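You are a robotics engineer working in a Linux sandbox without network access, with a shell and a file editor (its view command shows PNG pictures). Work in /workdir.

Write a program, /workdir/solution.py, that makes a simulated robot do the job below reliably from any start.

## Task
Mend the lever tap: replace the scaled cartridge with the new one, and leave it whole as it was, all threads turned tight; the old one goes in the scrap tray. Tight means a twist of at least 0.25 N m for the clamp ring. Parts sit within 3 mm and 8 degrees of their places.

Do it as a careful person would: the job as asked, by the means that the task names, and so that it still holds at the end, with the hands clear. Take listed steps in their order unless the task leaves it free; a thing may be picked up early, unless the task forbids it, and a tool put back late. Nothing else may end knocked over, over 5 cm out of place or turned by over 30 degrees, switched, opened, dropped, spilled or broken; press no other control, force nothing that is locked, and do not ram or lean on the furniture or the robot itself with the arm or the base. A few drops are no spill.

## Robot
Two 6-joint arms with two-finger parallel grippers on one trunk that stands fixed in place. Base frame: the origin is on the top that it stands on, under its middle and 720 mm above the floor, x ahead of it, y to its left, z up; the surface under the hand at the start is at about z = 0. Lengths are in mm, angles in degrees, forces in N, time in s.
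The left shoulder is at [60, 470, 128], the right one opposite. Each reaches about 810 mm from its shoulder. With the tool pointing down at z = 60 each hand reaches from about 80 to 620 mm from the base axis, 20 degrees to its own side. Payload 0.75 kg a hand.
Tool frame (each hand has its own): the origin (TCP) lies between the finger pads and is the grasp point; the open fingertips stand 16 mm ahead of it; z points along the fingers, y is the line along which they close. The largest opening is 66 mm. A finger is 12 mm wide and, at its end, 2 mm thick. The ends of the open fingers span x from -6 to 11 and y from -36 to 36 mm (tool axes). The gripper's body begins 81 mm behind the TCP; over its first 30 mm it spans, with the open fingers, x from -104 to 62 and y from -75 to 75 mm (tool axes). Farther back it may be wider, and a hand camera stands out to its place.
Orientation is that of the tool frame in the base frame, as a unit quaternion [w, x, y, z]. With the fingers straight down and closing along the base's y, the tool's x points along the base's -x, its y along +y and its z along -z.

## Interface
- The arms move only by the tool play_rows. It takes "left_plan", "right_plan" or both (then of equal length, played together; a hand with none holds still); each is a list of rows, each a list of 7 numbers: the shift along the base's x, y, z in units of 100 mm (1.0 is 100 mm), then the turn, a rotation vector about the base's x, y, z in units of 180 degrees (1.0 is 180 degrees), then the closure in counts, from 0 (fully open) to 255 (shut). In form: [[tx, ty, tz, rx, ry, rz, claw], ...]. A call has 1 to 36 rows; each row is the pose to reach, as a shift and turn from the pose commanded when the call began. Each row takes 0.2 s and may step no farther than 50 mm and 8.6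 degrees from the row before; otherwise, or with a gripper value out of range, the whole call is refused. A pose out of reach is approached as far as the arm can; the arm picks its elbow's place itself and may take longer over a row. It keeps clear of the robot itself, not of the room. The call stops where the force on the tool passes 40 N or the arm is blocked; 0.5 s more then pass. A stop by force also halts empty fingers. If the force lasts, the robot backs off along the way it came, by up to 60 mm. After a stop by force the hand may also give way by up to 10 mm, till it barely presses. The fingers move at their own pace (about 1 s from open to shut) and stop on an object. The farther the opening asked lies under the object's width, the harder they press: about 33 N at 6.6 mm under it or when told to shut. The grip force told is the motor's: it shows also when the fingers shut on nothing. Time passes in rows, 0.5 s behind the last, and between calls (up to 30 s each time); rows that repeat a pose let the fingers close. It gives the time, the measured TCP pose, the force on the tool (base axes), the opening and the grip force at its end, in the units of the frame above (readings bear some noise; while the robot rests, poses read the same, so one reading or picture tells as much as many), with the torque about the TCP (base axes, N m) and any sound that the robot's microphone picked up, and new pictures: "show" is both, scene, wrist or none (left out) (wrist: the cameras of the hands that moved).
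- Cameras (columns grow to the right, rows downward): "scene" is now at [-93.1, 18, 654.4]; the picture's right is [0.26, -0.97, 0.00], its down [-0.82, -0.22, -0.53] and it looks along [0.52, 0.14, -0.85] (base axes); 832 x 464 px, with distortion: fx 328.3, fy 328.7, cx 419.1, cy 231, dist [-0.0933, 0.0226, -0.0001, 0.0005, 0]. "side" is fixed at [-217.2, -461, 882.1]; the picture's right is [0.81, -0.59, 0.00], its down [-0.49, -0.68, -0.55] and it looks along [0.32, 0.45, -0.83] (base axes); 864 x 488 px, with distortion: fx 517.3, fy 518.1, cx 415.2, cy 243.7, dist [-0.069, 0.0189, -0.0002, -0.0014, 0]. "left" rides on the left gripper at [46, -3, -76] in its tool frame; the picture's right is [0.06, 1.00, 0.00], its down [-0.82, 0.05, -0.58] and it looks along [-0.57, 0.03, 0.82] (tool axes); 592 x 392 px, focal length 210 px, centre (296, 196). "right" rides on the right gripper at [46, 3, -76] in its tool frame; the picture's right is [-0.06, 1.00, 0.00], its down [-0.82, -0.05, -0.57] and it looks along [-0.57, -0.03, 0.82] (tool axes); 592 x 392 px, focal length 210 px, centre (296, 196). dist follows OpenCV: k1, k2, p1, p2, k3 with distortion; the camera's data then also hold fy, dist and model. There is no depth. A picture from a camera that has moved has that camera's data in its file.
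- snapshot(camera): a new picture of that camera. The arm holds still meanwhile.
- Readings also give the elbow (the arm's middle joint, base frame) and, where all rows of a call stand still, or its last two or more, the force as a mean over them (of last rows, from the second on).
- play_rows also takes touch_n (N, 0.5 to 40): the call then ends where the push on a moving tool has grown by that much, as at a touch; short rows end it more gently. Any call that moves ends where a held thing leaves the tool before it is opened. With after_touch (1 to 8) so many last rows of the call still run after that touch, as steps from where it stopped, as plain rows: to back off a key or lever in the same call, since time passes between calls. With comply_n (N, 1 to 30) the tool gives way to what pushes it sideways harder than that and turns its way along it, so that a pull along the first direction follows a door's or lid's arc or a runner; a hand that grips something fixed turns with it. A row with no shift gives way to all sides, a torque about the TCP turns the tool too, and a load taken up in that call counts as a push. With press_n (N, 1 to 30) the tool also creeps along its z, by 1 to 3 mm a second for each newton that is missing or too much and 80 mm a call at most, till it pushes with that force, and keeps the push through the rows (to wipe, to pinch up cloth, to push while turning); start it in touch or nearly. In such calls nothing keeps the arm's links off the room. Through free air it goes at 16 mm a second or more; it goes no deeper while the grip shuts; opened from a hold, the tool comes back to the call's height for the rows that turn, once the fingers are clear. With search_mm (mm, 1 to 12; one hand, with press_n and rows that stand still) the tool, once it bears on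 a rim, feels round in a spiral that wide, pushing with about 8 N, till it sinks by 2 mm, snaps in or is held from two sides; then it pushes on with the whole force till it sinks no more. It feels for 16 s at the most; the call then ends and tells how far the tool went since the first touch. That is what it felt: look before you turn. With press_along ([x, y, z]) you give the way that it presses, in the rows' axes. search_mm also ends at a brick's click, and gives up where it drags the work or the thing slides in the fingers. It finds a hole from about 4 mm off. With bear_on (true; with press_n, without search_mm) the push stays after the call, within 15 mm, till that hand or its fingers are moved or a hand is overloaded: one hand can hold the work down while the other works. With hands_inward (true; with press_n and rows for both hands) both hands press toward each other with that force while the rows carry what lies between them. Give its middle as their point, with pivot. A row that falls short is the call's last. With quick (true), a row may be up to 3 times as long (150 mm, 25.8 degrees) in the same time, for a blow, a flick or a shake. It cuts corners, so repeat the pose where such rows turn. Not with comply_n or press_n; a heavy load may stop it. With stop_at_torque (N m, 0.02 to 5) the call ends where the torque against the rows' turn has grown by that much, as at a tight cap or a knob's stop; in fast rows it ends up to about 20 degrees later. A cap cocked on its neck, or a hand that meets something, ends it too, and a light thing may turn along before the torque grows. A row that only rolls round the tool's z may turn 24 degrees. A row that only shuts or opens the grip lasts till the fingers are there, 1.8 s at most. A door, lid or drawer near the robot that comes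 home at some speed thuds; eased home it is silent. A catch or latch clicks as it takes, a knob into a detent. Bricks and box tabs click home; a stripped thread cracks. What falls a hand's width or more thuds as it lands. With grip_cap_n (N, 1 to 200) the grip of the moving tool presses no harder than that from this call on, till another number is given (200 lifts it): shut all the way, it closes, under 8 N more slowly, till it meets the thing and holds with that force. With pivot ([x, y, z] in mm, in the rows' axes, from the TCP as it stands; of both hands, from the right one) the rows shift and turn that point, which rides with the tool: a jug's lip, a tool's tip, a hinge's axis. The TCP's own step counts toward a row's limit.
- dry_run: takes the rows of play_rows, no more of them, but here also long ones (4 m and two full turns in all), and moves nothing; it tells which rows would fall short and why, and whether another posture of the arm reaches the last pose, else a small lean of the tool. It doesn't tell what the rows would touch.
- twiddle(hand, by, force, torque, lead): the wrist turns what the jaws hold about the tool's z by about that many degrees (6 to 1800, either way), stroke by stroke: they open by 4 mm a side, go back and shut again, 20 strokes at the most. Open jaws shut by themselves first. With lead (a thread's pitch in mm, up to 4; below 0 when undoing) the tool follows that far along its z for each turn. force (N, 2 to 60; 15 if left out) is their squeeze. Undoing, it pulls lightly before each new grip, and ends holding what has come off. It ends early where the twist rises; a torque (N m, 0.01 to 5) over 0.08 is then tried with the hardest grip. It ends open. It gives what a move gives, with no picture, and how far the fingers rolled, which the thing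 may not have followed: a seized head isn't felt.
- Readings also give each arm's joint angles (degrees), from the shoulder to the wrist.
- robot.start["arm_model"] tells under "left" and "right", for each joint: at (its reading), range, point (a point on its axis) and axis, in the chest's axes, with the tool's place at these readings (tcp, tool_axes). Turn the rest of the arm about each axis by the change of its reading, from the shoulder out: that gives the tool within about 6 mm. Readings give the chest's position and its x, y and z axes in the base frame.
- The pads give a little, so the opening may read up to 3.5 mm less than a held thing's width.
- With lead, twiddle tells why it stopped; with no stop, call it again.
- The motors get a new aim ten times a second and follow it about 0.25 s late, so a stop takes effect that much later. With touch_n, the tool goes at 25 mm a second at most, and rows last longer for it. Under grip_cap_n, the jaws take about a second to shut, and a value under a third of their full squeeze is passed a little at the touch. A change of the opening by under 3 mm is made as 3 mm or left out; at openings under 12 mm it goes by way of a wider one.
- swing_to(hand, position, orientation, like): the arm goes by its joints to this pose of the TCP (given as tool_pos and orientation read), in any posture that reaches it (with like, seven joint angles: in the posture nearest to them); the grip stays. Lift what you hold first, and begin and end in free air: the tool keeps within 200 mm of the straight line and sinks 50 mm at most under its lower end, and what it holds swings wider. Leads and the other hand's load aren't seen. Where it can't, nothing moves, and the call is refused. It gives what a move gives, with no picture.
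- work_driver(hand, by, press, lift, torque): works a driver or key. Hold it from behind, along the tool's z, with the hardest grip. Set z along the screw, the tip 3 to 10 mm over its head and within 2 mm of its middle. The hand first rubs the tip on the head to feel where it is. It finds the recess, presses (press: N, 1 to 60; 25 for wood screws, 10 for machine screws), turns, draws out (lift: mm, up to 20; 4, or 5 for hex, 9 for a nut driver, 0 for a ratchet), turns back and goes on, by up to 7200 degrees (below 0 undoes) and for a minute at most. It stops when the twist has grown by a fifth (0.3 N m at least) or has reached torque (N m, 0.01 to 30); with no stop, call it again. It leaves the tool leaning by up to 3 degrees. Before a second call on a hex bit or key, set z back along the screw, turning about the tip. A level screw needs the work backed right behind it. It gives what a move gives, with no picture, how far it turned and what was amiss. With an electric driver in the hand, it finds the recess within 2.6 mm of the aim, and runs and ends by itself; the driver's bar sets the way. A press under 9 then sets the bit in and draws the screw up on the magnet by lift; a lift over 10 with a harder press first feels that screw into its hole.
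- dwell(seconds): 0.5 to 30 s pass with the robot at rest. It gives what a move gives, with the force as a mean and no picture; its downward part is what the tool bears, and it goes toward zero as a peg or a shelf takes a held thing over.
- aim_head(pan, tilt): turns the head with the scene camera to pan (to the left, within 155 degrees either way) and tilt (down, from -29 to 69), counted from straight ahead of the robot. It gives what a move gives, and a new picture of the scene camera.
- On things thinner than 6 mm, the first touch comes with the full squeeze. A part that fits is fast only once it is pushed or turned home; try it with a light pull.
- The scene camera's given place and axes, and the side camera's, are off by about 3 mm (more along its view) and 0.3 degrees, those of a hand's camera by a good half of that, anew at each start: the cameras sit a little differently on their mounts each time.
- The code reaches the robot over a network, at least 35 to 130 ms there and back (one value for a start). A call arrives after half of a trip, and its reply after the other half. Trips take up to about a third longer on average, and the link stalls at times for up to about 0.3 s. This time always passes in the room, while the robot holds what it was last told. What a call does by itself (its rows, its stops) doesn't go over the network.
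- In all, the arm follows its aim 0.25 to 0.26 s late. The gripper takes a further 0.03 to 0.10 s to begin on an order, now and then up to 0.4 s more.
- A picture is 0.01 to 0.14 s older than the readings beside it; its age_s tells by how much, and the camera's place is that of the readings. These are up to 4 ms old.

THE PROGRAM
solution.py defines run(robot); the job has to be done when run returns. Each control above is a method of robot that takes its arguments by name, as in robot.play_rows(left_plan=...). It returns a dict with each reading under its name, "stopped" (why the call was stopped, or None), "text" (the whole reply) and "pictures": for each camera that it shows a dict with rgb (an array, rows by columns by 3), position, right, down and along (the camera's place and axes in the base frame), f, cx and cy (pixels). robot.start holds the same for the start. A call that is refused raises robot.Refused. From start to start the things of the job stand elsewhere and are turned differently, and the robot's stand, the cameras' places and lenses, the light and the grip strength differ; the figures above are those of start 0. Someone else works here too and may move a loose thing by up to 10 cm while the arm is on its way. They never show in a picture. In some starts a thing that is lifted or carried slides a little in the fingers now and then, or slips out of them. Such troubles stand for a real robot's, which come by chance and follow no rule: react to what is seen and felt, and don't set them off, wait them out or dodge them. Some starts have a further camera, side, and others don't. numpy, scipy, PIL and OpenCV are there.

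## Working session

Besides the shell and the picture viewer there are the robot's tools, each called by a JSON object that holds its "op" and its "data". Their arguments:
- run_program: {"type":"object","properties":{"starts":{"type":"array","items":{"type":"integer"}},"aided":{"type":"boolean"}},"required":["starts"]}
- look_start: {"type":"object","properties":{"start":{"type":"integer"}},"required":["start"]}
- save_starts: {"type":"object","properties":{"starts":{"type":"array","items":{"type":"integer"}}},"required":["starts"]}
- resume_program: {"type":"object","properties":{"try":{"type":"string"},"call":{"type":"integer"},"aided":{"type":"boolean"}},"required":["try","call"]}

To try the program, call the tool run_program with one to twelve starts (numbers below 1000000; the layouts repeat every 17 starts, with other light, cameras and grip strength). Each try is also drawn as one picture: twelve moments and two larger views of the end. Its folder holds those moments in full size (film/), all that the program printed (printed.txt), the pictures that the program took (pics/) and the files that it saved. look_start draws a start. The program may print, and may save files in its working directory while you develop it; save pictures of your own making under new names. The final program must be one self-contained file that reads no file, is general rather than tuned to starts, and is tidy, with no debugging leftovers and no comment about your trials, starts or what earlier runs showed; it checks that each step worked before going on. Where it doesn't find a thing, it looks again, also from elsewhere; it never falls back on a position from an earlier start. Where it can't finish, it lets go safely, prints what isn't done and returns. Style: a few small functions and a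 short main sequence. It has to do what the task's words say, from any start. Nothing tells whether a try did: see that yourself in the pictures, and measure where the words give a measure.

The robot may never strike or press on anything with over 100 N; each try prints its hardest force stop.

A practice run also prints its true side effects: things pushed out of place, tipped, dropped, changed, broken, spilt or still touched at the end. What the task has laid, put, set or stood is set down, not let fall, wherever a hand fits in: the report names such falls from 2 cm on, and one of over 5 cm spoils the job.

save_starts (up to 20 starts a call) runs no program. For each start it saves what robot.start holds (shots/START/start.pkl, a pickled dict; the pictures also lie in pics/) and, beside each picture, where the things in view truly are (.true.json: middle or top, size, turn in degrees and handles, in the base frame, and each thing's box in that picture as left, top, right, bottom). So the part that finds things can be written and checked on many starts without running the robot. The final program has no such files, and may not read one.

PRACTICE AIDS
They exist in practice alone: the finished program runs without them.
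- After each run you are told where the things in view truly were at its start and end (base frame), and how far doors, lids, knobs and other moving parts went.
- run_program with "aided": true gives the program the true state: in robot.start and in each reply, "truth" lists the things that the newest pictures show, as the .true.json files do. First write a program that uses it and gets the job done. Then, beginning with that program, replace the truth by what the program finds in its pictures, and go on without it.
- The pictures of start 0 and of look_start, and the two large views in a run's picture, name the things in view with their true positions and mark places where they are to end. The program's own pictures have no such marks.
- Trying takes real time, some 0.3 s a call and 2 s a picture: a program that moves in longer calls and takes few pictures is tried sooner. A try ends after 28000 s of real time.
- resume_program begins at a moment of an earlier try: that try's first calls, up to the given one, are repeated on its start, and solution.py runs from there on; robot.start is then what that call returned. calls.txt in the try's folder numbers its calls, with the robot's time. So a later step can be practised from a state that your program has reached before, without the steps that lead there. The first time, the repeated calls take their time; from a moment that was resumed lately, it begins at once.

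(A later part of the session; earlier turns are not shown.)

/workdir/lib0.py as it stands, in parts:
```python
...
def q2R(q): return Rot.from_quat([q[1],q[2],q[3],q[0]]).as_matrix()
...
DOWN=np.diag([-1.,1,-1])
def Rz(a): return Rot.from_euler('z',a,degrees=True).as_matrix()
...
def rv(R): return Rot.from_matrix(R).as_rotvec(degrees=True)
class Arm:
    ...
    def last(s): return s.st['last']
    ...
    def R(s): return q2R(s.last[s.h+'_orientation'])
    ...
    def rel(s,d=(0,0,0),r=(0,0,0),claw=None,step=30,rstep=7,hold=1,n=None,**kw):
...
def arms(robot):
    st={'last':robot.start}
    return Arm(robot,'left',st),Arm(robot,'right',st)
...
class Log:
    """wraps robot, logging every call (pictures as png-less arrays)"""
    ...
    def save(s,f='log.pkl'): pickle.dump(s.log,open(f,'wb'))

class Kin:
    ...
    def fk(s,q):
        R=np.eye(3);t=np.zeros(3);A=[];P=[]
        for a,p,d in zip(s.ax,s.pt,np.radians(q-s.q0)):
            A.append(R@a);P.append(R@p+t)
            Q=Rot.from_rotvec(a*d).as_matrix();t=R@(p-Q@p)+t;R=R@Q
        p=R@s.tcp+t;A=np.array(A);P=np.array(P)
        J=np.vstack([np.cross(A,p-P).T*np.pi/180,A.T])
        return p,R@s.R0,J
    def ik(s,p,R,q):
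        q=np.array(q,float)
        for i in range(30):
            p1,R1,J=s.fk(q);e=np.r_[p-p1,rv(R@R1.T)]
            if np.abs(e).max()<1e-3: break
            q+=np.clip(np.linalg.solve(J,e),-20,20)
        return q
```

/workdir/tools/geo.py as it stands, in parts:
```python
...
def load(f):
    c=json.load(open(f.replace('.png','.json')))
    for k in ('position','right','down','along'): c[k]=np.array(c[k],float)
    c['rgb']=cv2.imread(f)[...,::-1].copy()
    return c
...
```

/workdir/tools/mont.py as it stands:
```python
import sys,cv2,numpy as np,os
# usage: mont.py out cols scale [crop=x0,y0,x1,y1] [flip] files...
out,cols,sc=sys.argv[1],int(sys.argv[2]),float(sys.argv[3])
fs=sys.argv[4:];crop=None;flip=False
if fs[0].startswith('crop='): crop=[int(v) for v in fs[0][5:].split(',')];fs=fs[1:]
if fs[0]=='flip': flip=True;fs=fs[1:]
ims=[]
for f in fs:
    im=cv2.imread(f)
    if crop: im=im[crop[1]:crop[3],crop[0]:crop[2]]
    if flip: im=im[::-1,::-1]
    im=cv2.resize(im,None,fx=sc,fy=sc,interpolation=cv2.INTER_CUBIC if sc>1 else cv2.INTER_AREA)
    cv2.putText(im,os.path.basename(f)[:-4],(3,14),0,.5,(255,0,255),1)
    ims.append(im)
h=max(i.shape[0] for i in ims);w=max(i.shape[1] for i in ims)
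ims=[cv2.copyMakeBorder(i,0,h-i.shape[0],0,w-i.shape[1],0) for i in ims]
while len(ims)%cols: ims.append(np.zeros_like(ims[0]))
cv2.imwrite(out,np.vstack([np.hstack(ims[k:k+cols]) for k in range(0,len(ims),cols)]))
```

```bash
cd /workdir; cat > tools/ba.py <<'E'
import sys;sys.path.insert(0,'/workdir')
from lib0 import *
import cv2
from scipy.optimize import least_squares
from scipy.sparse import lil_matrix
np.set_printoptions(precision=2,suppress=True,linewidth=170)
run=sys.argv[1]
log=pickle.load(open(f'runs/{run}/log.pkl','rb'))
V=[o for n,k,o in log[1:] if 'right' in (o.get('pictures') or {})]
sift=cv2.SIFT_create(contrastThreshold=0.02)
F=[]
med=np.median([cv2.cvtColor(o['pictures']['right']['rgb'],7) for o in V],0)
mx=np.max([cv2.cvtColor(o['pictures']['right']['rgb'],7) for o in V],0)
mask=cv2.erode((mx>90).astype('uint8'),np.ones((9,9)))
C=[]
for o in V:
    c=o['pictures']['right'];g=cv2.cvtColor(c['rgb'],7)
    g2=cv2.resize(g,None,fx=2,fy=2,interpolation=cv2.INTER_CUBIC)
    k,d=sift.detectAndCompute(g2,cv2.resize(mask,None,fx=2,fy=2))
    F.append(((np.array([p.pt for p in k])+0.25)/2-0.5,d))
    C.append((np.array(c['position']),Rot.from_matrix(np.array([c['right'],c['down'],c['along']]).T).as_matrix()))
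f=209.7;cc=np.array([296,196.])-0.5
par={}
def find(a):
    while par.setdefault(a,a)!=a: a=par[a]
    return a
bf=cv2.BFMatcher()
K=np.array([[f,0,cc[0]],[0,f,cc[1]],[0,0,1]])
for i in range(len(V)):
    for j in [i+1,i+2,i+4,i+7,i+11,i+15]:
        if j>=len(V): continue
        m=[a for a,b in bf.knnMatch(F[i][1],F[j][1],k=2) if a.distance<0.6*b.distance]
        if len(m)<15: continue
        p=F[i][0][[a.queryIdx for a in m]];q=F[j][0][[a.trainIdx for a in m]]
        E,inl=cv2.findEssentialMat(p,q,K,cv2.RANSAC,0.999,0.5)
        for a,ok in zip(m,inl[:,0]):
            if ok: par[find((i,a.queryIdx))]=find((j,a.trainIdx))
T={}
for a in list(par): T.setdefault(find(a),[]).append(a)
T=[t for t in T.values() if len(t)>=6 and len({a[0] for a in t})==len(t)]
ci=np.array([a[0] for t in T for a in t]);pi=np.array([k for k,t in enumerate(T) for a in t]);uv=np.array([F[a[0]][0][a[1]] for t in T for a in t])
P0=np.array([c[0] for c in C]);R0=np.array([c[1] for c in C])
def tri(P,R):
    d=np.einsum('nij,nj->ni',R[ci],np.c_[(uv-cc)/f,np.ones(len(uv))]);d/=np.linalg.norm(d,axis=1)[:,None]
    M=np.eye(3)-d[:,:,None]*d[:,None,:];A=np.zeros((len(T),3,3));b=np.zeros((len(T),3))
    np.add.at(A,pi,M);np.add.at(b,pi,np.einsum('nij,nj->ni',M,P[ci]));return np.linalg.solve(A,b[...,None])[...,0]
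X=tri(P0,R0);P=P0.copy();R=R0.copy();n=len(V)
print(len(T),len(uv))
for it in range(25):
    D=X[pi]-P[ci];Y=np.einsum('nji,nj->ni',R[ci],D);r=uv-(f*Y[:,:2]/Y[:,2:]+cc)
    e=np.linalg.norm(r,axis=1);sc=max(0.25,4*0.6**it);w=1/(1+(e/sc)**2)*(Y[:,2]>20)/0.2**2
    Jy=np.zeros((len(uv),2,3));Jy[:,0,0]=Jy[:,1,1]=f/Y[:,2];Jy[:,:,2]=-f*Y[:,:2]/Y[:,2:]**2
    Jx=Jy@R[ci].transpose(0,2,1);Jc=np.concatenate([-Jx,np.cross(Jx,D[:,None,:])],2)
    U=np.zeros((n,6,6));Vv=np.zeros((len(T),3,3))+1e-4*np.eye(3);W=np.zeros((len(T),n,6,3));gc=np.zeros((n,6));gx=np.zeros((len(T),3))
    np.add.at(U,ci,w[:,None,None]*Jc.transpose(0,2,1)@Jc);np.add.at(Vv,pi,w[:,None,None]*Jx.transpose(0,2,1)@Jx)
    W[pi,ci]=w[:,None,None]*Jc.transpose(0,2,1)@Jx
    np.add.at(gc,ci,w[:,None]*np.einsum('nij,ni->nj',Jc,r));np.add.at(gx,pi,w[:,None]*np.einsum('nij,ni->nj',Jx,r))
    pw=np.r_[[1/8**2]*3,[1/0.1**2]*3]
    U+=np.diag(pw);gc+=pw*np.c_[P0-P,Rot.from_matrix(R0@R.transpose(0,2,1)).as_rotvec()]
    Vi=np.linalg.inv(Vv);W=W.reshape(len(T),n*6,3);WV=W@Vi
    import scipy.linalg as sl
    S=sl.block_diag(*U)-np.einsum('tik,tjk->ij',WV,W,optimize=True)
    dc=np.linalg.solve(S,gc.ravel()-np.einsum('tik,tk->i',WV,gx));dx=np.einsum('tij,tj->ti',Vi,gx-np.einsum('tik,i->tk',W,dc))
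    dc=dc.reshape(n,6);P+=dc[:,:3];R=Rot.from_rotvec(dc[:,3:]).as_matrix()@R;X+=dx
print('median err',np.median(e))
good=np.array([np.median(e[pi==k])<0.4 for k in range(len(T))])
pickle.dump(dict(P=P,R=R,X=X[good],P0=P0,R0=R0),open(f'tmp/ba_{run}.pkl','wb'))
E
time python3 tools/ba.py 008_start3; python3 tools/ba.py 008_start6
cat > tools/ba2.py <<'E'
import sys;sys.path.insert(0,'/workdir')
from lib0 import *
import cv2
np.set_printoptions(precision=2,suppress=True,linewidth=170)
run=sys.argv[1];B=pickle.load(open(f'tmp/ba_{run}.pkl','rb'));X=B['X']
s=(abs(X[:,0]-168)<55)&(abs(X[:,1]+18)<70)&(X[:,2]<50)&(X[:,2]>0)
Y=X[s]
for i in range(8):
    m=Y.mean(0);n=np.linalg.svd(Y-m)[2][2];n*=np.sign(n[2]);d=(Y-m)@n;Y=Y[abs(d)<max(2*d.std(),.3)]
print(len(Y),m,n,d.std(),np.degrees(np.arccos(n[2])))
Q=Rot.align_vectors([[0,0,1]],[n])[0].as_matrix()
X2=(X-m)@Q.T
h,b=np.histogram(X2[:,2],np.arange(-35,10,1.));print(list(zip(b,h)))
P=(B['P']-m)@Q.T;R=Q@B['R']
log=pickle.load(open(f'runs/{run}/log.pkl','rb'))
V=[o for n,k,o in log[1:] if 'right' in (o.get('pictures') or {})]
g=np.arange(-130,130,.4);gx,gy=np.meshgrid(g,g);G=np.stack([gx,gy,0*gx],-1)
O=[]
for o,p,r in zip(V,P,R):
    Yc=(G-p)@r;uv=(209.7*Yc[...,:2]/Yc[...,2:]+[295.5,195.5]).astype('f4')
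    O.append(cv2.remap(o['pictures']['right']['rgb'],uv[...,0],uv[...,1],cv2.INTER_CUBIC))
cv2.imwrite(f'tmp/ortho_{run}.png',np.median(O,0).astype('uint8')[...,::-1])
pickle.dump(dict(P=P,R=R,X=X2,m=m),open(f'tmp/ba2_{run}.pkl','wb'))
E
python3 tools/ba2.py 008_start3;python3 tools/ba2.py 008_start6; python3 tools/mont.py tmp/a.png 2 1 tmp/ortho*
```

```text
1021 12025
median err 0.13449017934101634
1153 13504
median err 0.12430039857222056
272 [157.46 -20.37  25.9 ] [-0.01 -0.01  1.  ] 0.3236661479206757 0.826982817659409
[(np.float64(-35.0), np.int64(0)), (np.float64(-34.0), np.int64(0)), (np.float64(-33.0), np.int64(0)), (np.float64(-32.0), np.int64(0)), (np.float64(-31.0), np.int64(0)), (np.float64(-30.0), np.int64(1)), (np.float64(-29.0), np.int64(2)), (np.float64(-28.0), np.int64(0)), (np.float64(-27.0), np.int64(0)), (np.float64(-26.0), np.int64(0)), (np.float64(-25.0), np.int64(0)), (np.float64(-24.0), np.int64(5)), (np.float64(-23.0), np.int64(10)), (np.float64(-22.0), np.int64(19)), (np.float64(-21.0), np.int64(13)), (np.float64(-20.0), np.int64(12)), (np.float64(-19.0), np.int64(6)), (np.float64(-18.0), np.int64(4)), (np.float64(-17.0), np.int64(3)), (np.float64(-16.0), np.int64(0)), (np.float64(-15.0), np.int64(3)), (np.float64(-14.0), np.int64(0)), (np.float64(-13.0), np.int64(1)), (np.float64(-12.0), np.int64(4)), (np.float64(-11.0), np.int64(6)), (np.float64(-10.0), np.int64(4)), (np.float64(-9.0), np.int64(1)), (np.float64(-8.0), np.int64(2)), (np.float64(-7.0), np.int64(2)), (np.float64(-6.0), np.int64(5)), (np.float64(-5.0), np.int64(5)), (np.float64(-4.0), np.int64(11)), (np.float64(-3.0), np.int64(20)), (np.float64(-2.0), np.int64(49)), (np.float64(-1.0), np.int64(215)), (np.float64(0.0), np.int64(194)), (np.float64(1.0), np.int64(21)), (np.float64(2.0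), np.int64(10)), (np.float64(3.0), np.int64(5)), (np.float64(4.0), np.int64(2)), (np.float64(5.0), np.int64(0)), (np.float64(6.0), np.int64(0)), (np.float64(7.0), np.int64(0)), (np.float64(8.0), np.int64(1))]
230 [158.83 -11.45  15.64] [-0.03  0.02  1.  ] 0.30109973081059294 2.165297110252975
[(np.float64(-35.0), np.int64(0)), (np.float64(-34.0), np.int64(0)), (np.float64(-33.0), np.int64(0)), (np.float64(-32.0), np.int64(0)), (np.float64(-31.0), np.int64(1)), (np.float64(-30.0), np.int64(0)), (np.float64(-29.0), np.int64(4)), (np.float64(-28.0), np.int64(1)), (np.float64(-27.0), np.int64(2)), (np.float64(-26.0), np.int64(2)), (np.float64(-25.0), np.int64(6)), (np.float64(-24.0), np.int64(25)), (np.float64(-23.0), np.int64(41)), (np.float64(-22.0), np.int64(30)), (np.float64(-21.0), np.int64(11)), (np.float64(-20.0), np.int64(7)), (np.float64(-19.0), np.int64(4)), (np.float64(-18.0), np.int64(1)), (np.float64(-17.0), np.int64(4)), (np.float64(-16.0), np.int64(5)), (np.float64(-15.0), np.int64(2)), (np.float64(-14.0), np.int64(1)), (np.float64(-13.0), np.int64(2)), (np.float64(-12.0), np.int64(1)), (np.float64(-11.0), np.int64(1)), (np.float64(-10.0), np.int64(4)), (np.float64(-9.0), np.int64(5)), (np.float64(-8.0), np.int64(1)), (np.float64(-7.0), np.int64(5)), (np.float64(-6.0), np.int64(3)), (np.float64(-5.0), np.int64(3)), (np.float64(-4.0), np.int64(13)), (np.float64(-3.0), np.int64(21)), (np.float64(-2.0), np.int64(48)), (np.float64(-1.0), np.int64(237)), (np.float64(0.0), np.int64(170)), (np.float64(1.0), np.int64(21)), (np.float64(2.0), np.int64(8)), (np.float64(3.0), np.int64(2)), (np.float64(4.0), np.int64(1)), (np.float64(5.0), np.int64(3)), (np.float64(6.0), np.int64(2)), (np.float64(7.0), np.int64(1)), (np.float64(8.0), np.int64(0))]
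real	0m23.880s
user	0m38.210s
sys	0m1.330s
```

View /workdir/tmp/a.png

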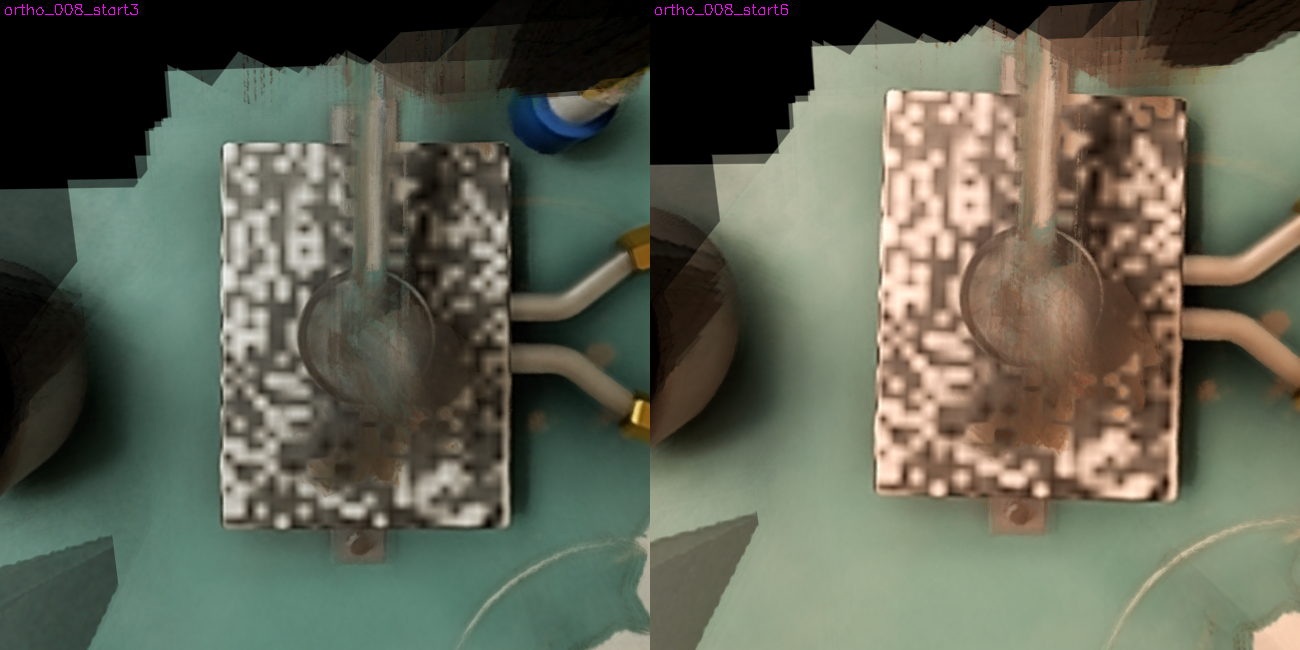

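```bash
cd /workdir; cat > tools/ba3.py <<'E'
import sys;sys.path.insert(0,'/workdir')
from lib0 import *
import cv2
from scipy.ndimage import map_coordinates,gaussian_filter
from scipy.optimize import least_squares
np.set_printoptions(precision=2,suppress=True,linewidth=170)
run=sys.argv[1];B=pickle.load(open(f'tmp/ba2_{run}.pkl','rb'))
im=cv2.imread(f'tmp/ortho_{run}.png')[...,::-1].astype(float)
gr=gaussian_filter((im[...,1]-im[...,0])/(im.sum(2)+30),1)
init={'008_start3':(366,335,0,.965),'008_start6':(381,295,1.6,1.005)}[run]
def pts(x):
    cx,cy,a,sx,sy=x;Rm=Rz(a)[:2,:2];o=[];N=[]
    for s in (-1,1):
        for t in np.r_[-72:-30:2,30:72:2]: o.append([s*60*sx,t*sy]);N.append([s,0])
        for t in np.r_[-54:-20:2,20:54:2]: o.append([t*sx,s*80*sy]);N.append([0,s])
    return np.array(o)@Rm.T/.4+[cx,cy],np.array(N)@Rm.T
x=np.r_[init,init[3]]
p,N=pts(x);t=np.arange(-10,10.1,.25);S=p[:,None]+t[:,None]*N[:,None]
v=map_coordinates(gr,[S[...,1],S[...,0]],order=1);d=np.gradient(v,axis=1);e=p+t[d.argmax(1)][:,None]*N
r=least_squares(lambda x:((pts(x)[0]-e)*N).sum(1),x,loss='cauchy',f_scale=1);x=r.x;print(x,np.median(abs(r.fun)))
s=(x[3]+x[4])/2;c=np.r_[x[:2]*.4-130,0];Q=Rz(-x[2]);tap=np.array([173,-20,22])
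P=(B['P']-c)@Q.T/s+tap;R=Q@B['R'];X=(B['X']-c)@Q.T/s+tap
z=X[:,2];z=z[(z<6)&(z>-6)&(X[:,1]>60)];print('table z',np.median(z),len(z))
log=pickle.load(open(f'runs/{run}/log.pkl','rb'));K=Kin(log[0][2]['arm_model']['right'])
V=[o for n,k,o in log[1:] if 'right' in (o.get('pictures') or {})]
D=[];qp=np.delete(log[0][2]['right_joint angles'],2)
for o,p,r in zip(V,P,R):
    c=o['pictures']['right'];Rc=Rot.from_matrix(np.array([c['right'],c['down'],c['along']]).T).as_matrix()
    E=r@Rc.T;tp=np.array(o['right_tool_pos']);true=p+E@(tp-c['position'])
    q=np.delete(o['right_joint angles'],2);J=K.fk(q)[2]
    D.append(np.r_[true-tp,rv(E),np.linalg.solve(J,np.r_[true-tp,rv(E)]),np.sign(q-qp),q]);qp=q
D=np.array(D)
for k in range(4): print(D[k*11:k*11+11,:12].mean(0),'sd',D[k*11:k*11+11,:12].std(0))
for d in D[22:33]: print(d[:6],d[6:12],d[12:18].astype(int))
pickle.dump(dict(P=P,R=R,X=X,D=D),open(f'tmp/ba3_{run}.pkl','wb'))
E
python3 tools/ba3.py 008_start3;python3 tools/ba3.py 008_start6
```

```text
[365.74 334.39   0.04   0.97   0.96] 0.5691322977744164
table z 0.444920448031354 63
[-0.46 -0.76  3.65 -0.77  0.63  0.1  -0.15  0.52 -1.49  0.42  1.88 -0.23] sd [0.11 0.14 0.18 0.03 0.02 0.05 0.02 0.07 0.13 0.01 0.07 0.03]
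[-0.49 -2.19  3.74 -0.72  0.53  0.14 -0.15  0.2  -1.02  0.33  1.65 -0.24] sd [0.14 0.11 0.2  0.04 0.03 0.03 0.02 0.07 0.12 0.01 0.06 0.03]
[ 0.7  -3.51  3.73 -0.57  0.53  0.15 -0.35 -0.15 -0.47  0.35  1.32 -0.46] sd [0.15 0.15 0.19 0.05 0.03 0.03 0.02 0.07 0.11 0.03 0.07 0.03]
[ 1.64 -3.59  3.8  -0.5   0.54  0.15 -0.47 -0.17 -0.45  0.38  1.25 -0.58] sd [0.1  0.18 0.2  0.02 0.02 0.04 0.02 0.09 0.15 0.03 0.09 0.03]
[ 0.64 -3.55  3.99 -0.54  0.56  0.19] [-0.35 -0.16 -0.48  0.36  1.34 -0.46] [ 0  1 -1  1  1 -1]
[ 0.7  -3.38  3.95 -0.51  0.57  0.18] [-0.37 -0.13 -0.52  0.37  1.35 -0.46] [-1 -1  1  1 -1  1]
[ 0.69 -3.39  3.4  -0.6   0.51  0.11] [-0.33 -0.15 -0.42  0.37  1.28 -0.41] [ 1  1 -1 -1 -1  1]
[ 0.68 -3.54  3.54 -0.58  0.55  0.14] [-0.35 -0.17 -0.39  0.38  1.28 -0.47] [-1 -1  1  0  1  1]
[ 0.58 -3.61  4.01 -0.56  0.56  0.16] [-0.35 -0.16 -0.47  0.33  1.33 -0.51] [-1 -1 -1 -1  1 -1]
[ 0.98 -3.51  3.69 -0.7   0.47  0.16] [-0.33 -0.01 -0.67  0.29  1.47 -0.48] [ 1  1 -1 -1  1  1]
[ 0.69 -3.62  3.6  -0.59  0.51  0.13] [-0.34 -0.19 -0.38  0.34  1.27 -0.44] [-1 -1  1  1 -1  1]
[ 0.91 -3.18  3.84 -0.55  0.54  0.21] [-0.37 -0.02 -0.7   0.36  1.45 -0.43] [-1  1 -1  1 -1 -1]
[ 0.8  -3.57  3.72 -0.5   0.54  0.14] [-0.39 -0.22 -0.36  0.35  1.25 -0.47] [-1 -1  1 -1 -1  1]
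[ 0.38 -3.54  3.67 -0.59  0.5   0.14] [-0.3  -0.18 -0.41  0.33  1.29 -0.41] [ 1  1 -1 -1  1  1]
[ 0.66 -3.78  3.66 -0.57  0.52  0.09] [-0.36 -0.24 -0.36  0.37  1.26 -0.51] [ 1 -1  1 -1 -1 -1]
[381.06 295.48   1.47   1.03   1.01] 0.7467496441158841
table z 0.2173063013442782 118
[-1.06  0.27  0.45  1.17  1.82 -1.54 -0.76 -0.53  0.74  2.06 -0.88  0.78] sd [0.13 0.21 0.15 0.03 0.05 0.05 0.02 0.08 0.15 0.02 0.08 0.03]
[-1.66  1.1   0.49  1.11  1.98 -1.48 -0.71 -0.35  0.49  2.23 -0.73  0.84] sd [0.13 0.29 0.21 0.05 0.04 0.06 0.03 0.07 0.11 0.02 0.05 0.03]
[-2.73  1.22  0.45  1.    2.07 -1.47 -0.61 -0.26  0.35  2.29 -0.52  0.91] sd [0.1  0.25 0.29 0.04 0.06 0.06 0.03 0.04 0.06 0.02 0.04 0.03]
[-3.36  0.72  0.48  0.86  2.05 -1.47 -0.53 -0.32  0.43  2.24 -0.45  1.01] sd [0.12 0.22 0.25 0.04 0.06 0.08 0.02 0.07 0.14 0.03 0.07 0.05]
[-2.89  1.51  0.5   0.99  2.02 -1.46] [-0.57 -0.22  0.33  2.27 -0.52  0.94] [ 0  1 -1  1  1 -1]
[-2.78  1.48  0.66  1.06  2.02 -1.47] [-0.59 -0.25  0.37  2.28 -0.54  0.9 ] [-1 -1  1  1 -1  1]
[-2.61  1.32  0.56  0.97  2.2  -1.5 ] [-0.63 -0.21  0.27  2.34 -0.51  0.89] [ 1  1  1 -1 -1 -1]
[-2.68  1.04  0.67  0.98  2.09 -1.48] [-0.63 -0.28  0.34  2.3  -0.5   0.88] [-1 -1  1  0  1  1]
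[-2.72  0.93 -0.22  1.06  1.94 -1.48] [-0.63 -0.33  0.51  2.26 -0.62  0.92] [-1 -1 -1 -1  1 -1]
[-2.53  0.82  0.52  0.94  2.1  -1.34] [-0.63 -0.31  0.37  2.32 -0.49  0.98] [ 1  1 -1 -1  1  1]
[-2.73  1.14  0.5   1.    2.08 -1.48] [-0.62 -0.28  0.36  2.29 -0.54  0.9 ] [-1 -1  1  1 -1  1]
[-2.81  1.41  0.77  0.99  2.07 -1.4 ] [-0.57 -0.25  0.39  2.26 -0.53  0.92] [-1  1 -1  1 -1 -1]
[-2.85  1.61  0.46  1.05  2.04 -1.57] [-0.6  -0.2   0.3   2.29 -0.51  0.87] [ 0 -1  1 -1 -1  1]
[-2.65  1.03  0.51  0.97  2.12 -1.47] [-0.65 -0.27  0.34  2.31 -0.5   0.87] [ 1  1 -1 -1  1  1]
[-2.78  1.12 -0.05  1.02  2.09 -1.53] [-0.64 -0.22  0.27  2.28 -0.49  0.93] [ 1 -1  1 -1 -1 -1]
```

```bash
cd /workdir; cat > tools/lag.py <<'E'
import sys;sys.path.insert(0,'/workdir')
from lib0 import *
np.set_printoptions(precision=2,suppress=True,linewidth=160)
for run in ['008_start3','008_start6']:
    log=pickle.load(open(f'runs/{run}/log.pkl','rb'))
    st=log[0][2];K=Kin(st['arm_model']['right'])
    cp=np.array(st['right_tool_pos']);cR=DOWN
    qprev=np.delete(st['right_joint angles'],2);D=[]
    for name,kw,o in log[1:]:
        if 'right_plan' not in kw: continue
        r=np.array(kw['right_plan'][-1]);cp=cp+r[:3]*100;cR=Rot.from_rotvec(r[3:6]*np.pi).as_matrix()@cR
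        q=np.delete(o['right_joint angles'],2)
        p,R,J=K.fk(q)
        pr=np.array(o['right_tool_pos']);Rr=q2R(o['right_orientation'])
        qr=K.ik(pr,Rr,q);qc=K.ik(cp,cR,q)
        W=np.r_[np.array(o['right_mean force'])*1e-3*180/np.pi,o['right_torque']]
        D.append(np.r_[qc-qr,q-qprev,J.T@W,o['right_mean force'],o['right_torque'],cp-pr,rv(cR@Rr.T)]);qprev=q
    D=np.array(D)
    for j in range(6):
        up=D[D[:,6+j]>0.25];dn=D[D[:,6+j]<-0.25]
        print(j,'up lag %.2f sd %.2f | dn lag %.2f sd %.2f '%(up[:,j].mean(),up[:,j].std(),dn[:,j].mean(),dn[:,j].std()),len(up),len(dn))
    A=np.c_[D[:,:6],np.ones(len(D))]
    for nm,Y in (('tau',D[:,12:18]),('FT',D[:,18:24])):
        x=np.linalg.lstsq(A,Y,rcond=None)[0];print(nm);print(x.T,(A@x-Y).std(0))
    A=np.c_[D[:,18:24],np.ones(len(D))];Y=D[:,:6];x=np.linalg.lstsq(A,Y,rcond=None)[0];print('inverse',(A@x-Y).std(0))
E
python3 tools/lag.py
```

```text
0 up lag 0.06 sd 0.10 | dn lag -0.13 sd 0.12  19 19
1 up lag -0.25 sd 0.17 | dn lag -1.49 sd 0.21  17 20
2 up lag 0.76 sd 0.46 | dn lag 0.22 sd 0.36  22 21
3 up lag 0.08 sd 0.12 | dn lag -0.14 sd 0.11  18 20
4 up lag -1.21 sd 0.33 | dn lag -1.27 sd 0.31  19 23
5 up lag 0.53 sd 0.17 | dn lag -0.08 sd 0.14  19 22
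tau
[[-0.87 -0.03  0.   -0.01  0.05  0.03  0.04]
 [ 0.14  0.36 -0.96 -0.19 -1.29 -0.11 -0.44]
 [ 1.26  3.81 -1.3   1.1  -3.15 -0.16  0.18]
 [-0.44 -0.02  0.03 -0.41  0.03 -0.11  0.  ]
 [ 1.1   3.13 -0.44  1.05 -1.96 -0.08  0.5 ]
 [-0.05  0.01  0.03 -0.1   0.01 -0.3   0.07]] [0.12 0.43 1.16 0.07 0.74 0.03]
FT
[[  0.84  -3.8    0.82  -0.75   2.78   0.62  -0.31]
 [ -4.92 -15.68   2.1   -4.8    9.82   0.05  -2.3 ]
 [ -0.14  -3.14   2.23   0.04   4.18   0.08   0.62]
 [ -0.18   0.07  -0.    -0.13  -0.05   0.03  -0.04]
 [  0.03  -0.    -0.01  -0.27  -0.03  -0.04  -0.03]
 [  0.06  -0.01  -0.03   0.11  -0.01   0.3   -0.07]] [1.14 3.79 1.56 0.07 0.05 0.03]
inverse [0.12 0.18 0.35 0.11 0.3  0.11]
0 up lag 0.11 sd 0.15 | dn lag -0.16 sd 0.11  19 19
1 up lag -0.09 sd 0.18 | dn lag -1.46 sd 0.17  18 21
2 up lag 0.80 sd 0.34 | dn lag -0.09 sd 0.32  21 19
3 up lag 0.15 sd 0.16 | dn lag -0.07 sd 0.12  16 19
4 up lag -1.07 sd 0.26 | dn lag -1.29 sd 0.21  19 24
5 up lag 0.51 sd 0.19 | dn lag -0.02 sd 0.15  20 22
tau
[[-0.5   0.06 -0.1  -0.06 -0.17 -0.08 -0.07]
 [ 0.42 -0.74 -2.72  0.55 -2.17 -0.47 -1.67]
 [ 0.59  1.34 -5.42  1.15 -5.98 -0.97 -3.76]
 [-0.38  0.04  0.04 -0.3  -0.05 -0.04 -0.03]
 [ 0.53  1.61 -3.    0.87 -3.86 -0.59 -2.17]
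 [ 0.04  0.01  0.03 -0.11  0.07 -0.24  0.14]] [0.08 0.36 0.94 0.06 0.61 0.05]
FT
[[ 0.27 -2.08  4.18 -0.67  5.43  1.64  2.97]
 [-2.6  -7.58 15.52 -4.23 19.12  2.76 10.8 ]
 [-0.94  0.72  8.63 -1.37  7.76  1.37  5.49]
 [-0.03 -0.03 -0.16 -0.05 -0.08 -0.01 -0.07]
 [-0.05  0.04  0.07 -0.17 -0.02  0.02 -0.02]
 [-0.04 -0.01 -0.03  0.11 -0.07  0.24 -0.14]] [0.92 3.26 1.28 0.08 0.05 0.05]
inverse [0.15 0.2  0.28 0.15 0.22 0.18]
```

```bash
cd /workdir; cat > solution.py <<'E'
import sys,os
sys.path.insert(0,'/workdir')
from lib0 import *
def run(robot):
    robot=Log(robot)
    L,R=arms(robot);R.claw=0
    K=Kin(robot.start['arm_model']['right'])
    robot.play_rows(left_plan=[[0,.3*k,0,0,0,0,0] for k in range(1,8)])
    R.rel(np.array([173,-20,210])-R.p,[0,0,60])
    q=K.ik(R.p,R.R,np.delete(R.last['right_joint angles'],2));qc=q.copy()
    out=[]
    for j in range(6):
        st=[.1,.25,.25,.15,.15,.15][j]
        for d in [1]*8+[-1]*14+[1]*12+[-1]*6:
            p0,R0,_=K.fk(qc);qc[j]+=d*st;p1,R1,_=K.fk(qc)
            R.rel(p1-p0,rv(R1@R0.T),hold=1)
            out.append(np.r_[j,qc,K.ik(R.p,R.R,q),R.last['right_ft_force'],R.last['right_torque']])
    np.save('loop.npy',out)
E
cat > tools/plot.py <<'E'
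import numpy as np,cv2
def plot(series,size=(400,300),title=''):
    im=np.full((size[1],size[0],3),255,'uint8')
    X=np.concatenate([s[0] for s in series]);Y=np.concatenate([s[1] for s in series])
    x0,x1,y0,y1=X.min(),X.max()+1e-9,Y.min(),Y.max()+1e-9
    cols=[(0,0,0),(0,0,255),(0,160,0),(255,0,0),(200,0,200),(0,160,200),(160,160,0)]
    for k,(x,y) in enumerate(series):
        p=np.c_[10+(np.array(x)-x0)/(x1-x0)*(size[0]-20),size[1]-10-(np.array(y)-y0)/(y1-y0)*(size[1]-40)].astype('i4')
        cv2.polylines(im,[p],False,cols[k%7],1,cv2.LINE_AA)
        for a in p: cv2.circle(im,tuple(map(int,a)),2,cols[k%7],-1)
    cv2.putText(im,f'{title} x {x0:.2f}..{x1:.2f} y {y0:.2f}..{y1:.2f}',(5,14),0,.42,(0,0,0),1)
    return im
E
```

```text
(no output)
```

{"op": "run_program", "data": {"starts": [3], "aided": true}}

```text
start 3: the program ran to its end; ended at 246 s after 242 calls; force stops 0; side effects: none; picture: runs/009_start3/film.png
truly, at the start (base frame, mm): new cartridge middle [256.0, -117.0, 37.0], turned 107.0 degrees; dome cover middle [173.0, -20.0, 113.0], turned -90.0 degrees; tap handle middle [173.0, -57.0, 139.0], turned -90.0 degrees; tap scrap top [188.0, 240.0, 4.0], turned -90.0 degrees; lever tap leaflet middle [483.0, 18.0, 133.0], turned -96.0 degrees; scrap tray middle [188.0, 240.0, 14.0], turned -90.0 degrees
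truly, at the end (base frame, mm): new cartridge middle [256.0, -117.0, 37.0], turned 107.0 degrees; dome cover middle [173.0, -20.0, 113.0], turned -90.0 degrees; tap handle middle [173.0, -57.0, 139.0], turned -90.0 degrees; tap scrap top [188.0, 240.0, 4.0], turned -90.0 degrees; scrap tray middle [188.0, 240.0, 14.0], turned -90.0 degrees; lever tap leaflet middle [483.0, 18.0, 133.0], turned -96.0 degrees
```

```bash
cd /workdir; python3 - <<'E'
import sys;sys.path.insert(0,'tools')
from plot import *
import glob
D=np.load(sorted(glob.glob('runs/*/loop.npy'))[-1]);I=[]
for j in range(6):
    d=D[D[:,0]==j];c=d[:,1+j]-d[0,1+j]
    I.append(plot([(c,d[:,7+j]-d[0,7+j])]+[(c,d[:,7+k]-d[0,7+k]) for k in range(6) if k!=j],title=f'j{j}'))
cv2.imwrite('tmp/a.png',np.vstack([np.hstack(I[:3]),np.hstack(I[3:])]))
E
```

```text
(no output)
```

View /workdir/tmp/a.png

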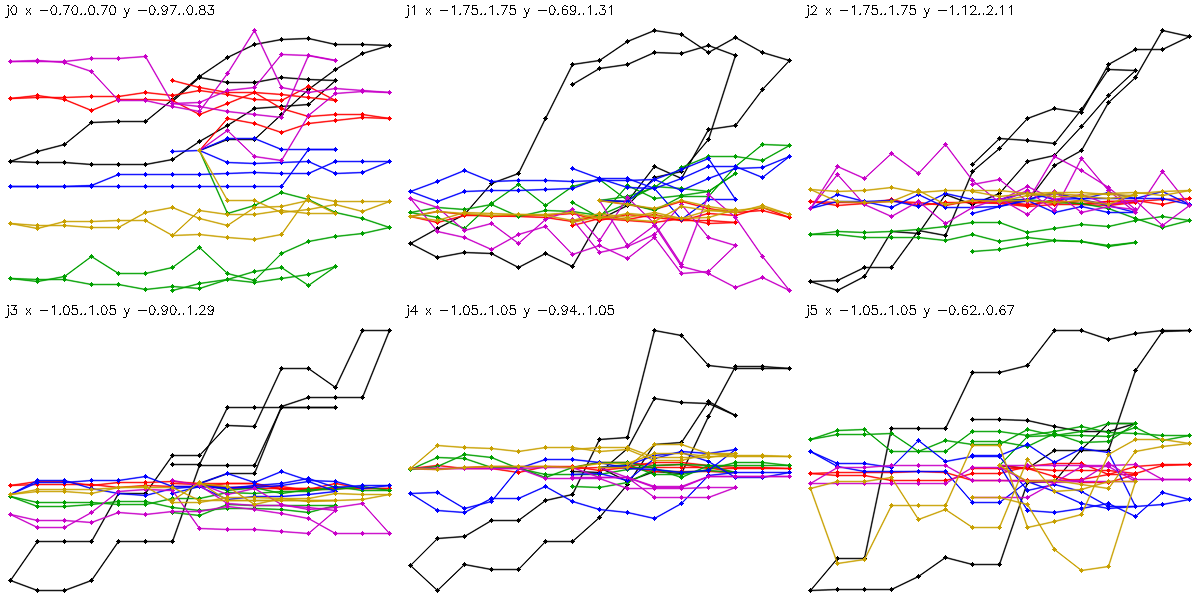

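```bash
cd /workdir; cat > solution.py <<'E'
import sys,os
sys.path.insert(0,'/workdir')
from lib0 import *
np.set_printoptions(precision=2,suppress=True,linewidth=160)
def run(robot):
    L,R=arms(robot);R.claw=0
    K=Kin(robot.start['arm_model']['right'])
    robot.play_rows(left_plan=[[0,.3*k,0,0,0,0,0] for k in range(1,8)])
    R.rel(np.array([173,-20,210])-R.p,[0,0,60])
    Q=lambda:K.ik(R.p,R.R,np.delete(R.last['right_joint angles'],2))
    for name,g,gr,W in [('plain',1,1,0),('g.7',.7,.5,0),('norot',.9,0,0),('comp',1,1,1),('comp.8',.8,.5,.8),('compnorot',.8,0,.8)]:
        rng=np.random.default_rng(1);E=[];side=np.zeros(6);w=W*np.array([.08,.55,.25,.05,.05,.2])
        for k in range(10):
            p=np.array([173,-20,205])+rng.uniform(-1,1,3)*[20,20,15];Rt=Rz(rng.uniform(30,90))@DOWN;row=[]
            for it in range(7):
                e=np.r_[p-R.p,rv(Rt@R.R.T)]
                if it>0:
                    e[:3]*=g;e[3:]*=gr if gr else (it==1)
                q=Q();J=K.fk(q)[2];dq=np.linalg.solve(J,e)
                if it==0: dq=K.ik(p,Rt,q)-q;J=K.fk(q+dq)[2]
                new=np.clip(side+dq/.08,-1,1)
                e=e+J@((new-side)*w);side=new
                R.rel(e[:3],e[3:],hold=1)
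                e=np.r_[p-R.p,rv(Rt@R.R.T)];row.append([np.hypot(*e[:2]),abs(e[2]),np.linalg.norm(e[3:])])
            E.append(row)
        E=np.array(E);print(name);print(E.mean(0).T);ok=(E[...,0]<.5)&(E[...,1]<1)&(E[...,2]<.8);print(np.maximum.accumulate(ok,1).mean(0))
E
```

```text
(no output)
```

{"op": "run_program", "data": {"starts": [3], "aided": true}}

```text
start 3: the program ran to its end; ended at 474 s after 422 calls; force stops 0; side effects: none; picture: runs/010_start3/film.png
truly, at the start (base frame, mm): new cartridge middle [256.0, -117.0, 37.0], turned 107.0 degrees; dome cover middle [173.0, -20.0, 113.0], turned -90.0 degrees; tap handle middle [173.0, -57.0, 139.0], turned -90.0 degrees; tap scrap top [188.0, 240.0, 4.0], turned -90.0 degrees; lever tap leaflet middle [483.0, 18.0, 133.0], turned -96.0 degrees; scrap tray middle [188.0, 240.0, 14.0], turned -90.0 degrees
truly, at the end (base frame, mm): new cartridge middle [256.0, -117.0, 37.0], turned 107.0 degrees; dome cover middle [173.0, -20.0, 113.0], turned -90.0 degrees; tap handle middle [173.0, -57.0, 139.0], turned -90.0 degrees; tap scrap top [188.0, 240.0, 4.0], turned -90.0 degrees; scrap tray middle [188.0, 240.0, 14.0], turned -90.0 degrees; lever tap leaflet middle [483.0, 18.0, 133.0], turned -96.0 degrees
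plain
[[2.4  1.71 1.27 1.23 1.17 1.27 1.31]
 [3.73 1.3  0.73 1.24 1.53 1.23 0.9 ]
 [1.08 0.47 0.33 0.33 0.43 0.34 0.32]]
[0.  0.  0.  0.  0.  0.  0.1]
g.7
[[2.41 1.83 1.39 1.08 1.19 1.5  0.95]
 [3.03 1.78 1.43 0.76 1.06 1.14 1.36]
 [1.16 0.85 0.46 0.29 0.31 0.36 0.3 ]]
[0.  0.  0.2 0.3 0.3 0.3 0.4]
norot
[[2.   1.92 1.   1.13 0.97 0.99 0.68]
 [3.53 1.35 2.1  1.98 2.08 2.13 2.2 ]
 [1.14 0.41 0.38 0.55 0.48 0.42 0.45]]
[0.  0.  0.  0.2 0.2 0.2 0.2]
comp
[[1.51 1.31 1.09 0.91 1.26 0.65 1.42]
 [1.54 0.8  0.78 0.87 0.47 0.97 0.58]
 [1.01 0.32 0.3  0.3  0.33 0.24 0.34]]
[0.  0.3 0.4 0.6 0.6 0.6 0.6]
comp.8
[[1.86 1.25 0.93 1.09 0.74 0.87 0.93]
 [1.72 0.98 0.49 1.05 0.88 0.77 0.84]
 [0.97 0.69 0.37 0.36 0.3  0.29 0.27]]
[0.  0.  0.2 0.2 0.4 0.5 0.6]
compnorot
[[1.58 1.84 0.86 0.7  0.68 0.6  0.86]
 [1.99 1.42 0.7  0.53 0.83 0.87 0.71]
 [0.98 0.3  0.25 0.26 0.28 0.36 0.35]]
[0.  0.  0.1 0.4 0.5 0.5 0.5]
```

```bash
cd /workdir; cat > solution.py <<'E'
import sys,os
sys.path.insert(0,'/workdir')
from lib0 import *
np.set_printoptions(precision=2,suppress=True,linewidth=160)
def run(robot):
    L,R=arms(robot);R.claw=0
    robot.play_rows(left_plan=[[0,.3*k,0,0,0,0,0] for k in range(1,8)])
    R.rel(np.array([173,-20,210])-R.p,[0,0,60])
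    p0=R.p
    def seq(name,ds,**k):
        P=[];Q=[]
        for d in ds:
            R.rel(d,**k);P.append(R.p-p0);Q.append(np.delete(R.last['right_joint angles'],2))
        print(name);print(np.array(P).T);print((np.array(Q)-Q[0]).T[:5])
    seq('tiny',[(0.01,0,0)]*10)
    seq('x.3',[(0.3,0,0)]*16)
    seq('z-1',[(0,0,-1)]*16)
    seq('z-1 slow',[(0,0,-1)]*10,n=5,hold=4)
    seq('alt',[(5,0,0),(-5,0,0)]*6,n=3)
E
```

```text
(no output)
```

{"op": "run_program", "data": {"starts": [3]}}

```text
start 3: the program ran to its end; ended at 88 s after 66 calls; force stops 0; side effects: none; picture: runs/011_start3/film.png
truly, at the start (base frame, mm): new cartridge middle [256.0, -117.0, 37.0], turned 107.0 degrees; dome cover middle [173.0, -20.0, 113.0], turned -90.0 degrees; tap handle middle [173.0, -57.0, 139.0], turned -90.0 degrees; tap scrap top [188.0, 240.0, 4.0], turned -90.0 degrees; lever tap leaflet middle [483.0, 18.0, 133.0], turned -96.0 degrees; scrap tray middle [188.0, 240.0, 14.0], turned -90.0 degrees
truly, at the end (base frame, mm): new cartridge middle [256.0, -117.0, 37.0], turned 107.0 degrees; dome cover middle [173.0, -20.0, 113.0], turned -90.0 degrees; tap handle middle [173.0, -57.0, 139.0], turned -90.0 degrees; tap scrap top [188.0, 240.0, 4.0], turned -90.0 degrees; lever tap leaflet middle [483.0, 18.0, 133.0], turned -96.0 degrees; scrap tray middle [188.0, 240.0, 14.0], turned -90.0 degrees
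 -0.3 -0.3 -0.4 -0.4 -0.4 -0.4 -0.5 -0.5]
 [ 0.   0.   0.   0.   0.   0.   0.   0.   0.   0. ]
 [ 0.   0.   0.3  0.3  0.3  0.3  0.3  0.3  0.4  0.4]]
x.3
[[0.1 0.  0.1 0.2 0.2 0.2 0.2 0.3 0.5 0.6 0.7 0.8 0.9 1.  1.7 1.9]
 [1.4 1.5 1.5 1.6 1.7 1.6 1.6 1.7 2.3 2.3 2.4 2.5 2.6 2.6 2.6 2.6]
 [1.5 1.5 1.9 1.9 2.  2.1 2.1 2.2 3.1 3.1 3.2 3.2 3.3 3.3 3.2 3.2]]
[[ 0.   0.   0.   0.   0.   0.   0.  -0.1 -0.1 -0.1 -0.1 -0.1 -0.1 -0.1 -0.2 -0.2]
 [ 0.   0.   0.   0.   0.   0.   0.1  0.1  0.2  0.2  0.2  0.3  0.3  0.3  0.3  0.3]
 [ 0.   0.  -0.1 -0.1 -0.2 -0.2 -0.2 -0.2 -0.6 -0.7 -0.7 -0.7 -0.7 -0.8 -0.8 -0.8]
 [ 0.   0.   0.   0.   0.  -0.1 -0.1 -0.1 -0.1 -0.1 -0.1 -0.1 -0.1 -0.1 -0.1 -0.1]
 [ 0.   0.   0.1  0.1  0.1  0.2  0.2  0.2  0.4  0.4  0.4  0.4  0.4  0.4  0.4  0.4]]
z-1
[[  2.    2.2   2.4   2.3   2.6   2.5   2.6   2.7   2.8   2.8   2.8   3.    2.9   3.    3.1   3.1]
 [  2.7   2.8   3.4   3.8   3.7   3.6   3.6   4.    3.7   3.9   3.8   4.1   3.7   3.9   4.    3.6]
 [  3.2   3.2   3.1   1.7  -0.3  -2.   -2.1  -2.5  -5.3  -5.4  -7.6  -7.7 -10.3 -10.8 -10.9 -13.8]]
[[ 0.   0.   0.   0.   0.   0.  -0.1 -0.1 -0.1 -0.1 -0.1 -0.1 -0.1 -0.1 -0.1 -0.1]
 [ 0.   0.   0.   0.   0.   0.1  0.1  0.1  0.1  0.1  0.1  0.1  0.1  0.1  0.1  0.1]
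 [ 0.   0.   0.   0.2  0.6  0.9  0.9  1.   1.5  1.5  2.   2.   2.5  2.6  2.6  3.1]
 [ 0.   0.   0.   0.   0.   0.   0.   0.   0.   0.   0.   0.   0.   0.   0.   0. ]
 [ 0.   0.  -0.2 -0.5 -0.8 -1.  -1.1 -1.3 -1.7 -1.7 -2.1 -2.2 -2.6 -2.7 -2.8 -3.1]]
z-1 slow
[[  3.2   3.1   3.3   3.6   3.8   3.5   3.6   3.7   3.8   4. ]
 [  3.7   3.1   3.4   3.3   3.5   3.8   3.4   3.4   3.7   3.9]
 [-14.3 -15.8 -16.  -17.4 -17.9 -18.8 -21.3 -21.4 -21.6 -22.6]]
[[ 0.   0.   0.  -0.1 -0.1 -0.1 -0.1 -0.1 -0.1 -0.1]
 [ 0.   0.   0.   0.   0.   0.   0.   0.   0.   0. ]
 [ 0.   0.3  0.4  0.6  0.7  0.9  1.4  1.4  1.4  1.6]
 [ 0.   0.   0.   0.   0.   0.   0.   0.   0.   0. ]
 [ 0.  -0.2 -0.3 -0.5 -0.7 -0.9 -1.2 -1.2 -1.3 -1.6]]
alt
[[  7.7   6.5   6.8   6.9   7.5   6.8   6.8   6.6   7.    7.    7.2   7. ]
 [  3.1   3.2   2.4   2.8   2.6   2.1   1.7   2.5   2.3   2.4   1.6   2.1]
 [-22.6 -22.9 -23.7 -23.8 -23.8 -25.8 -25.5 -25.4 -25.3 -25.3 -25.2 -25.2]]
[[ 0.   0.2  0.1  0.1  0.   0.1  0.1  0.1  0.1  0.1  0.1  0.1]
 [ 0.   0.   0.   0.   0.   0.   0.   0.   0.   0.   0.   0. ]
 [ 0.   0.1  0.2  0.2  0.2  0.6  0.5  0.5  0.5  0.5  0.5  0.5]
 [ 0.   0.   0.   0.   0.   0.   0.   0.   0.   0.   0.   0. ]
 [ 0.   0.   0.1  0.   0.  -0.2  0.  -0.2 -0.2 -0.2  0.  -0.1]]
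```

```bash
cd /workdir; head -20 $(ls -d runs/*|tail -1)/printed.txt
```

```text
tiny
[[ 0.   0.   0.1  0.1  0.1  0.1  0.1  0.1  0.1  0.1]
 [ 0.1  0.2  0.5  0.6  0.6  0.7  0.7  0.8  0.9  0.9]
 [ 0.1  0.2 -0.5 -0.5 -0.4 -0.4 -0.3 -0.3 -0.3 -0.3]]
[[ 0.   0.   0.   0.   0.   0.   0.   0.   0.   0.1]
 [ 0.   0.   0.3  0.3  0.3  0.3  0.3  0.4  0.4  0.4]
 [ 0.   0.  -0.3 -0.3 -0.4 -0.4 -0.4 -0.4 -0.5 -0.5]
 [ 0.   0.   0.   0.   0.   0.   0.   0.   0.   0. ]
 [ 0.   0.   0.3  0.3  0.3  0.3  0.3  0.3  0.4  0.4]]
x.3
[[0.1 0.  0.1 0.2 0.2 0.2 0.2 0.3 0.5 0.6 0.7 0.8 0.9 1.  1.7 1.9]
 [1.4 1.5 1.5 1.6 1.7 1.6 1.6 1.7 2.3 2.3 2.4 2.5 2.6 2.6 2.6 2.6]
 [1.5 1.5 1.9 1.9 2.  2.1 2.1 2.2 3.1 3.1 3.2 3.2 3.3 3.3 3.2 3.2]]
[[ 0.   0.   0.   0.   0.   0.   0.  -0.1 -0.1 -0.1 -0.1 -0.1 -0.1 -0.1 -0.2 -0.2]
 [ 0.   0.   0.   0.   0.   0.   0.1  0.1  0.2  0.2  0.2  0.3  0.3  0.3  0.3  0.3]
 [ 0.   0.  -0.1 -0.1 -0.2 -0.2 -0.2 -0.2 -0.6 -0.7 -0.7 -0.7 -0.7 -0.8 -0.8 -0.8]
 [ 0.   0.   0.   0.   0.  -0.1 -0.1 -0.1 -0.1 -0.1 -0.1 -0.1 -0.1 -0.1 -0.1 -0.1]
 [ 0.   0.   0.1  0.1  0.1  0.2  0.2  0.2  0.4  0.4  0.4  0.4  0.4  0.4  0.4  0.4]]
z-1
[[  2.    2.2   2.4   2.3   2.6   2.5   2.6   2.7   2.8   2.8   2.8   3.    2.9   3.    3.1   3.1]
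```

```bash
cd /workdir; python3 - <<'E'
import pickle,cv2,numpy as np
I=[]
for s,h in [(2,'left'),(2,'right'),(4,'left')]:
    d=pickle.load(open(f'shots/{s}/start.pkl','rb'));im=d['pictures'][h]['rgb']
    im=(255*(im/255.)**.6).astype('uint8')
    I.append(np.hstack([cv2.resize(im[130:220,a:a+70],None,fx=4,fy=4,interpolation=cv2.INTER_NEAREST) for a in (175,345)]))
cv2.imwrite('tmp/a.png',np.hstack(I)[...,::-1])
import sys;sys.path.insert(0,'.')
from lib0 import *
for s in (0,1,2,3):
  for h in ('left','right'):
    d=pickle.load(open(f'shots/{s}/start.pkl','rb'));c=d['pictures'][h];R=q2R(d[h+'_orientation'])
    print(h,np.round(R.T@(c['position']-d[h+'_tool_pos']),2),np.round(R.T@c['along'],4),np.round(R.T@c['right'],4))
E
```

```text
left [ 46.15  -3.56 -76.13] [-0.573   0.0333  0.8189] [0.0594 0.9983 0.001 ]
right [ 45.79   2.52 -75.  ] [-0.5725 -0.035   0.8191] [-6.150e-02  9.981e-01 -4.000e-04]
left [ 46.25  -3.91 -76.22] [-0.5734  0.0338  0.8185] [5.950e-02 9.982e-01 4.000e-04]
right [ 45.84   2.63 -75.  ] [-0.5738 -0.0341  0.8182] [-6.030e-02  9.982e-01 -8.000e-04]
left [ 46.46  -3.68 -75.91] [-0.5722  0.0321  0.8196] [0.0593 0.9982 0.0022]
right [ 46.02   2.43 -74.67] [-0.5726 -0.0369  0.819 ] [-0.0606  0.9982  0.0027]
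left [ 47.2   -2.51 -76.09] [-0.5747  0.0338  0.8177] [0.0603 0.9982 0.0011]
right [ 46.94   2.72 -74.99] [-0.5743 -0.0365  0.8179] [-0.0619  0.9982  0.0011]
```

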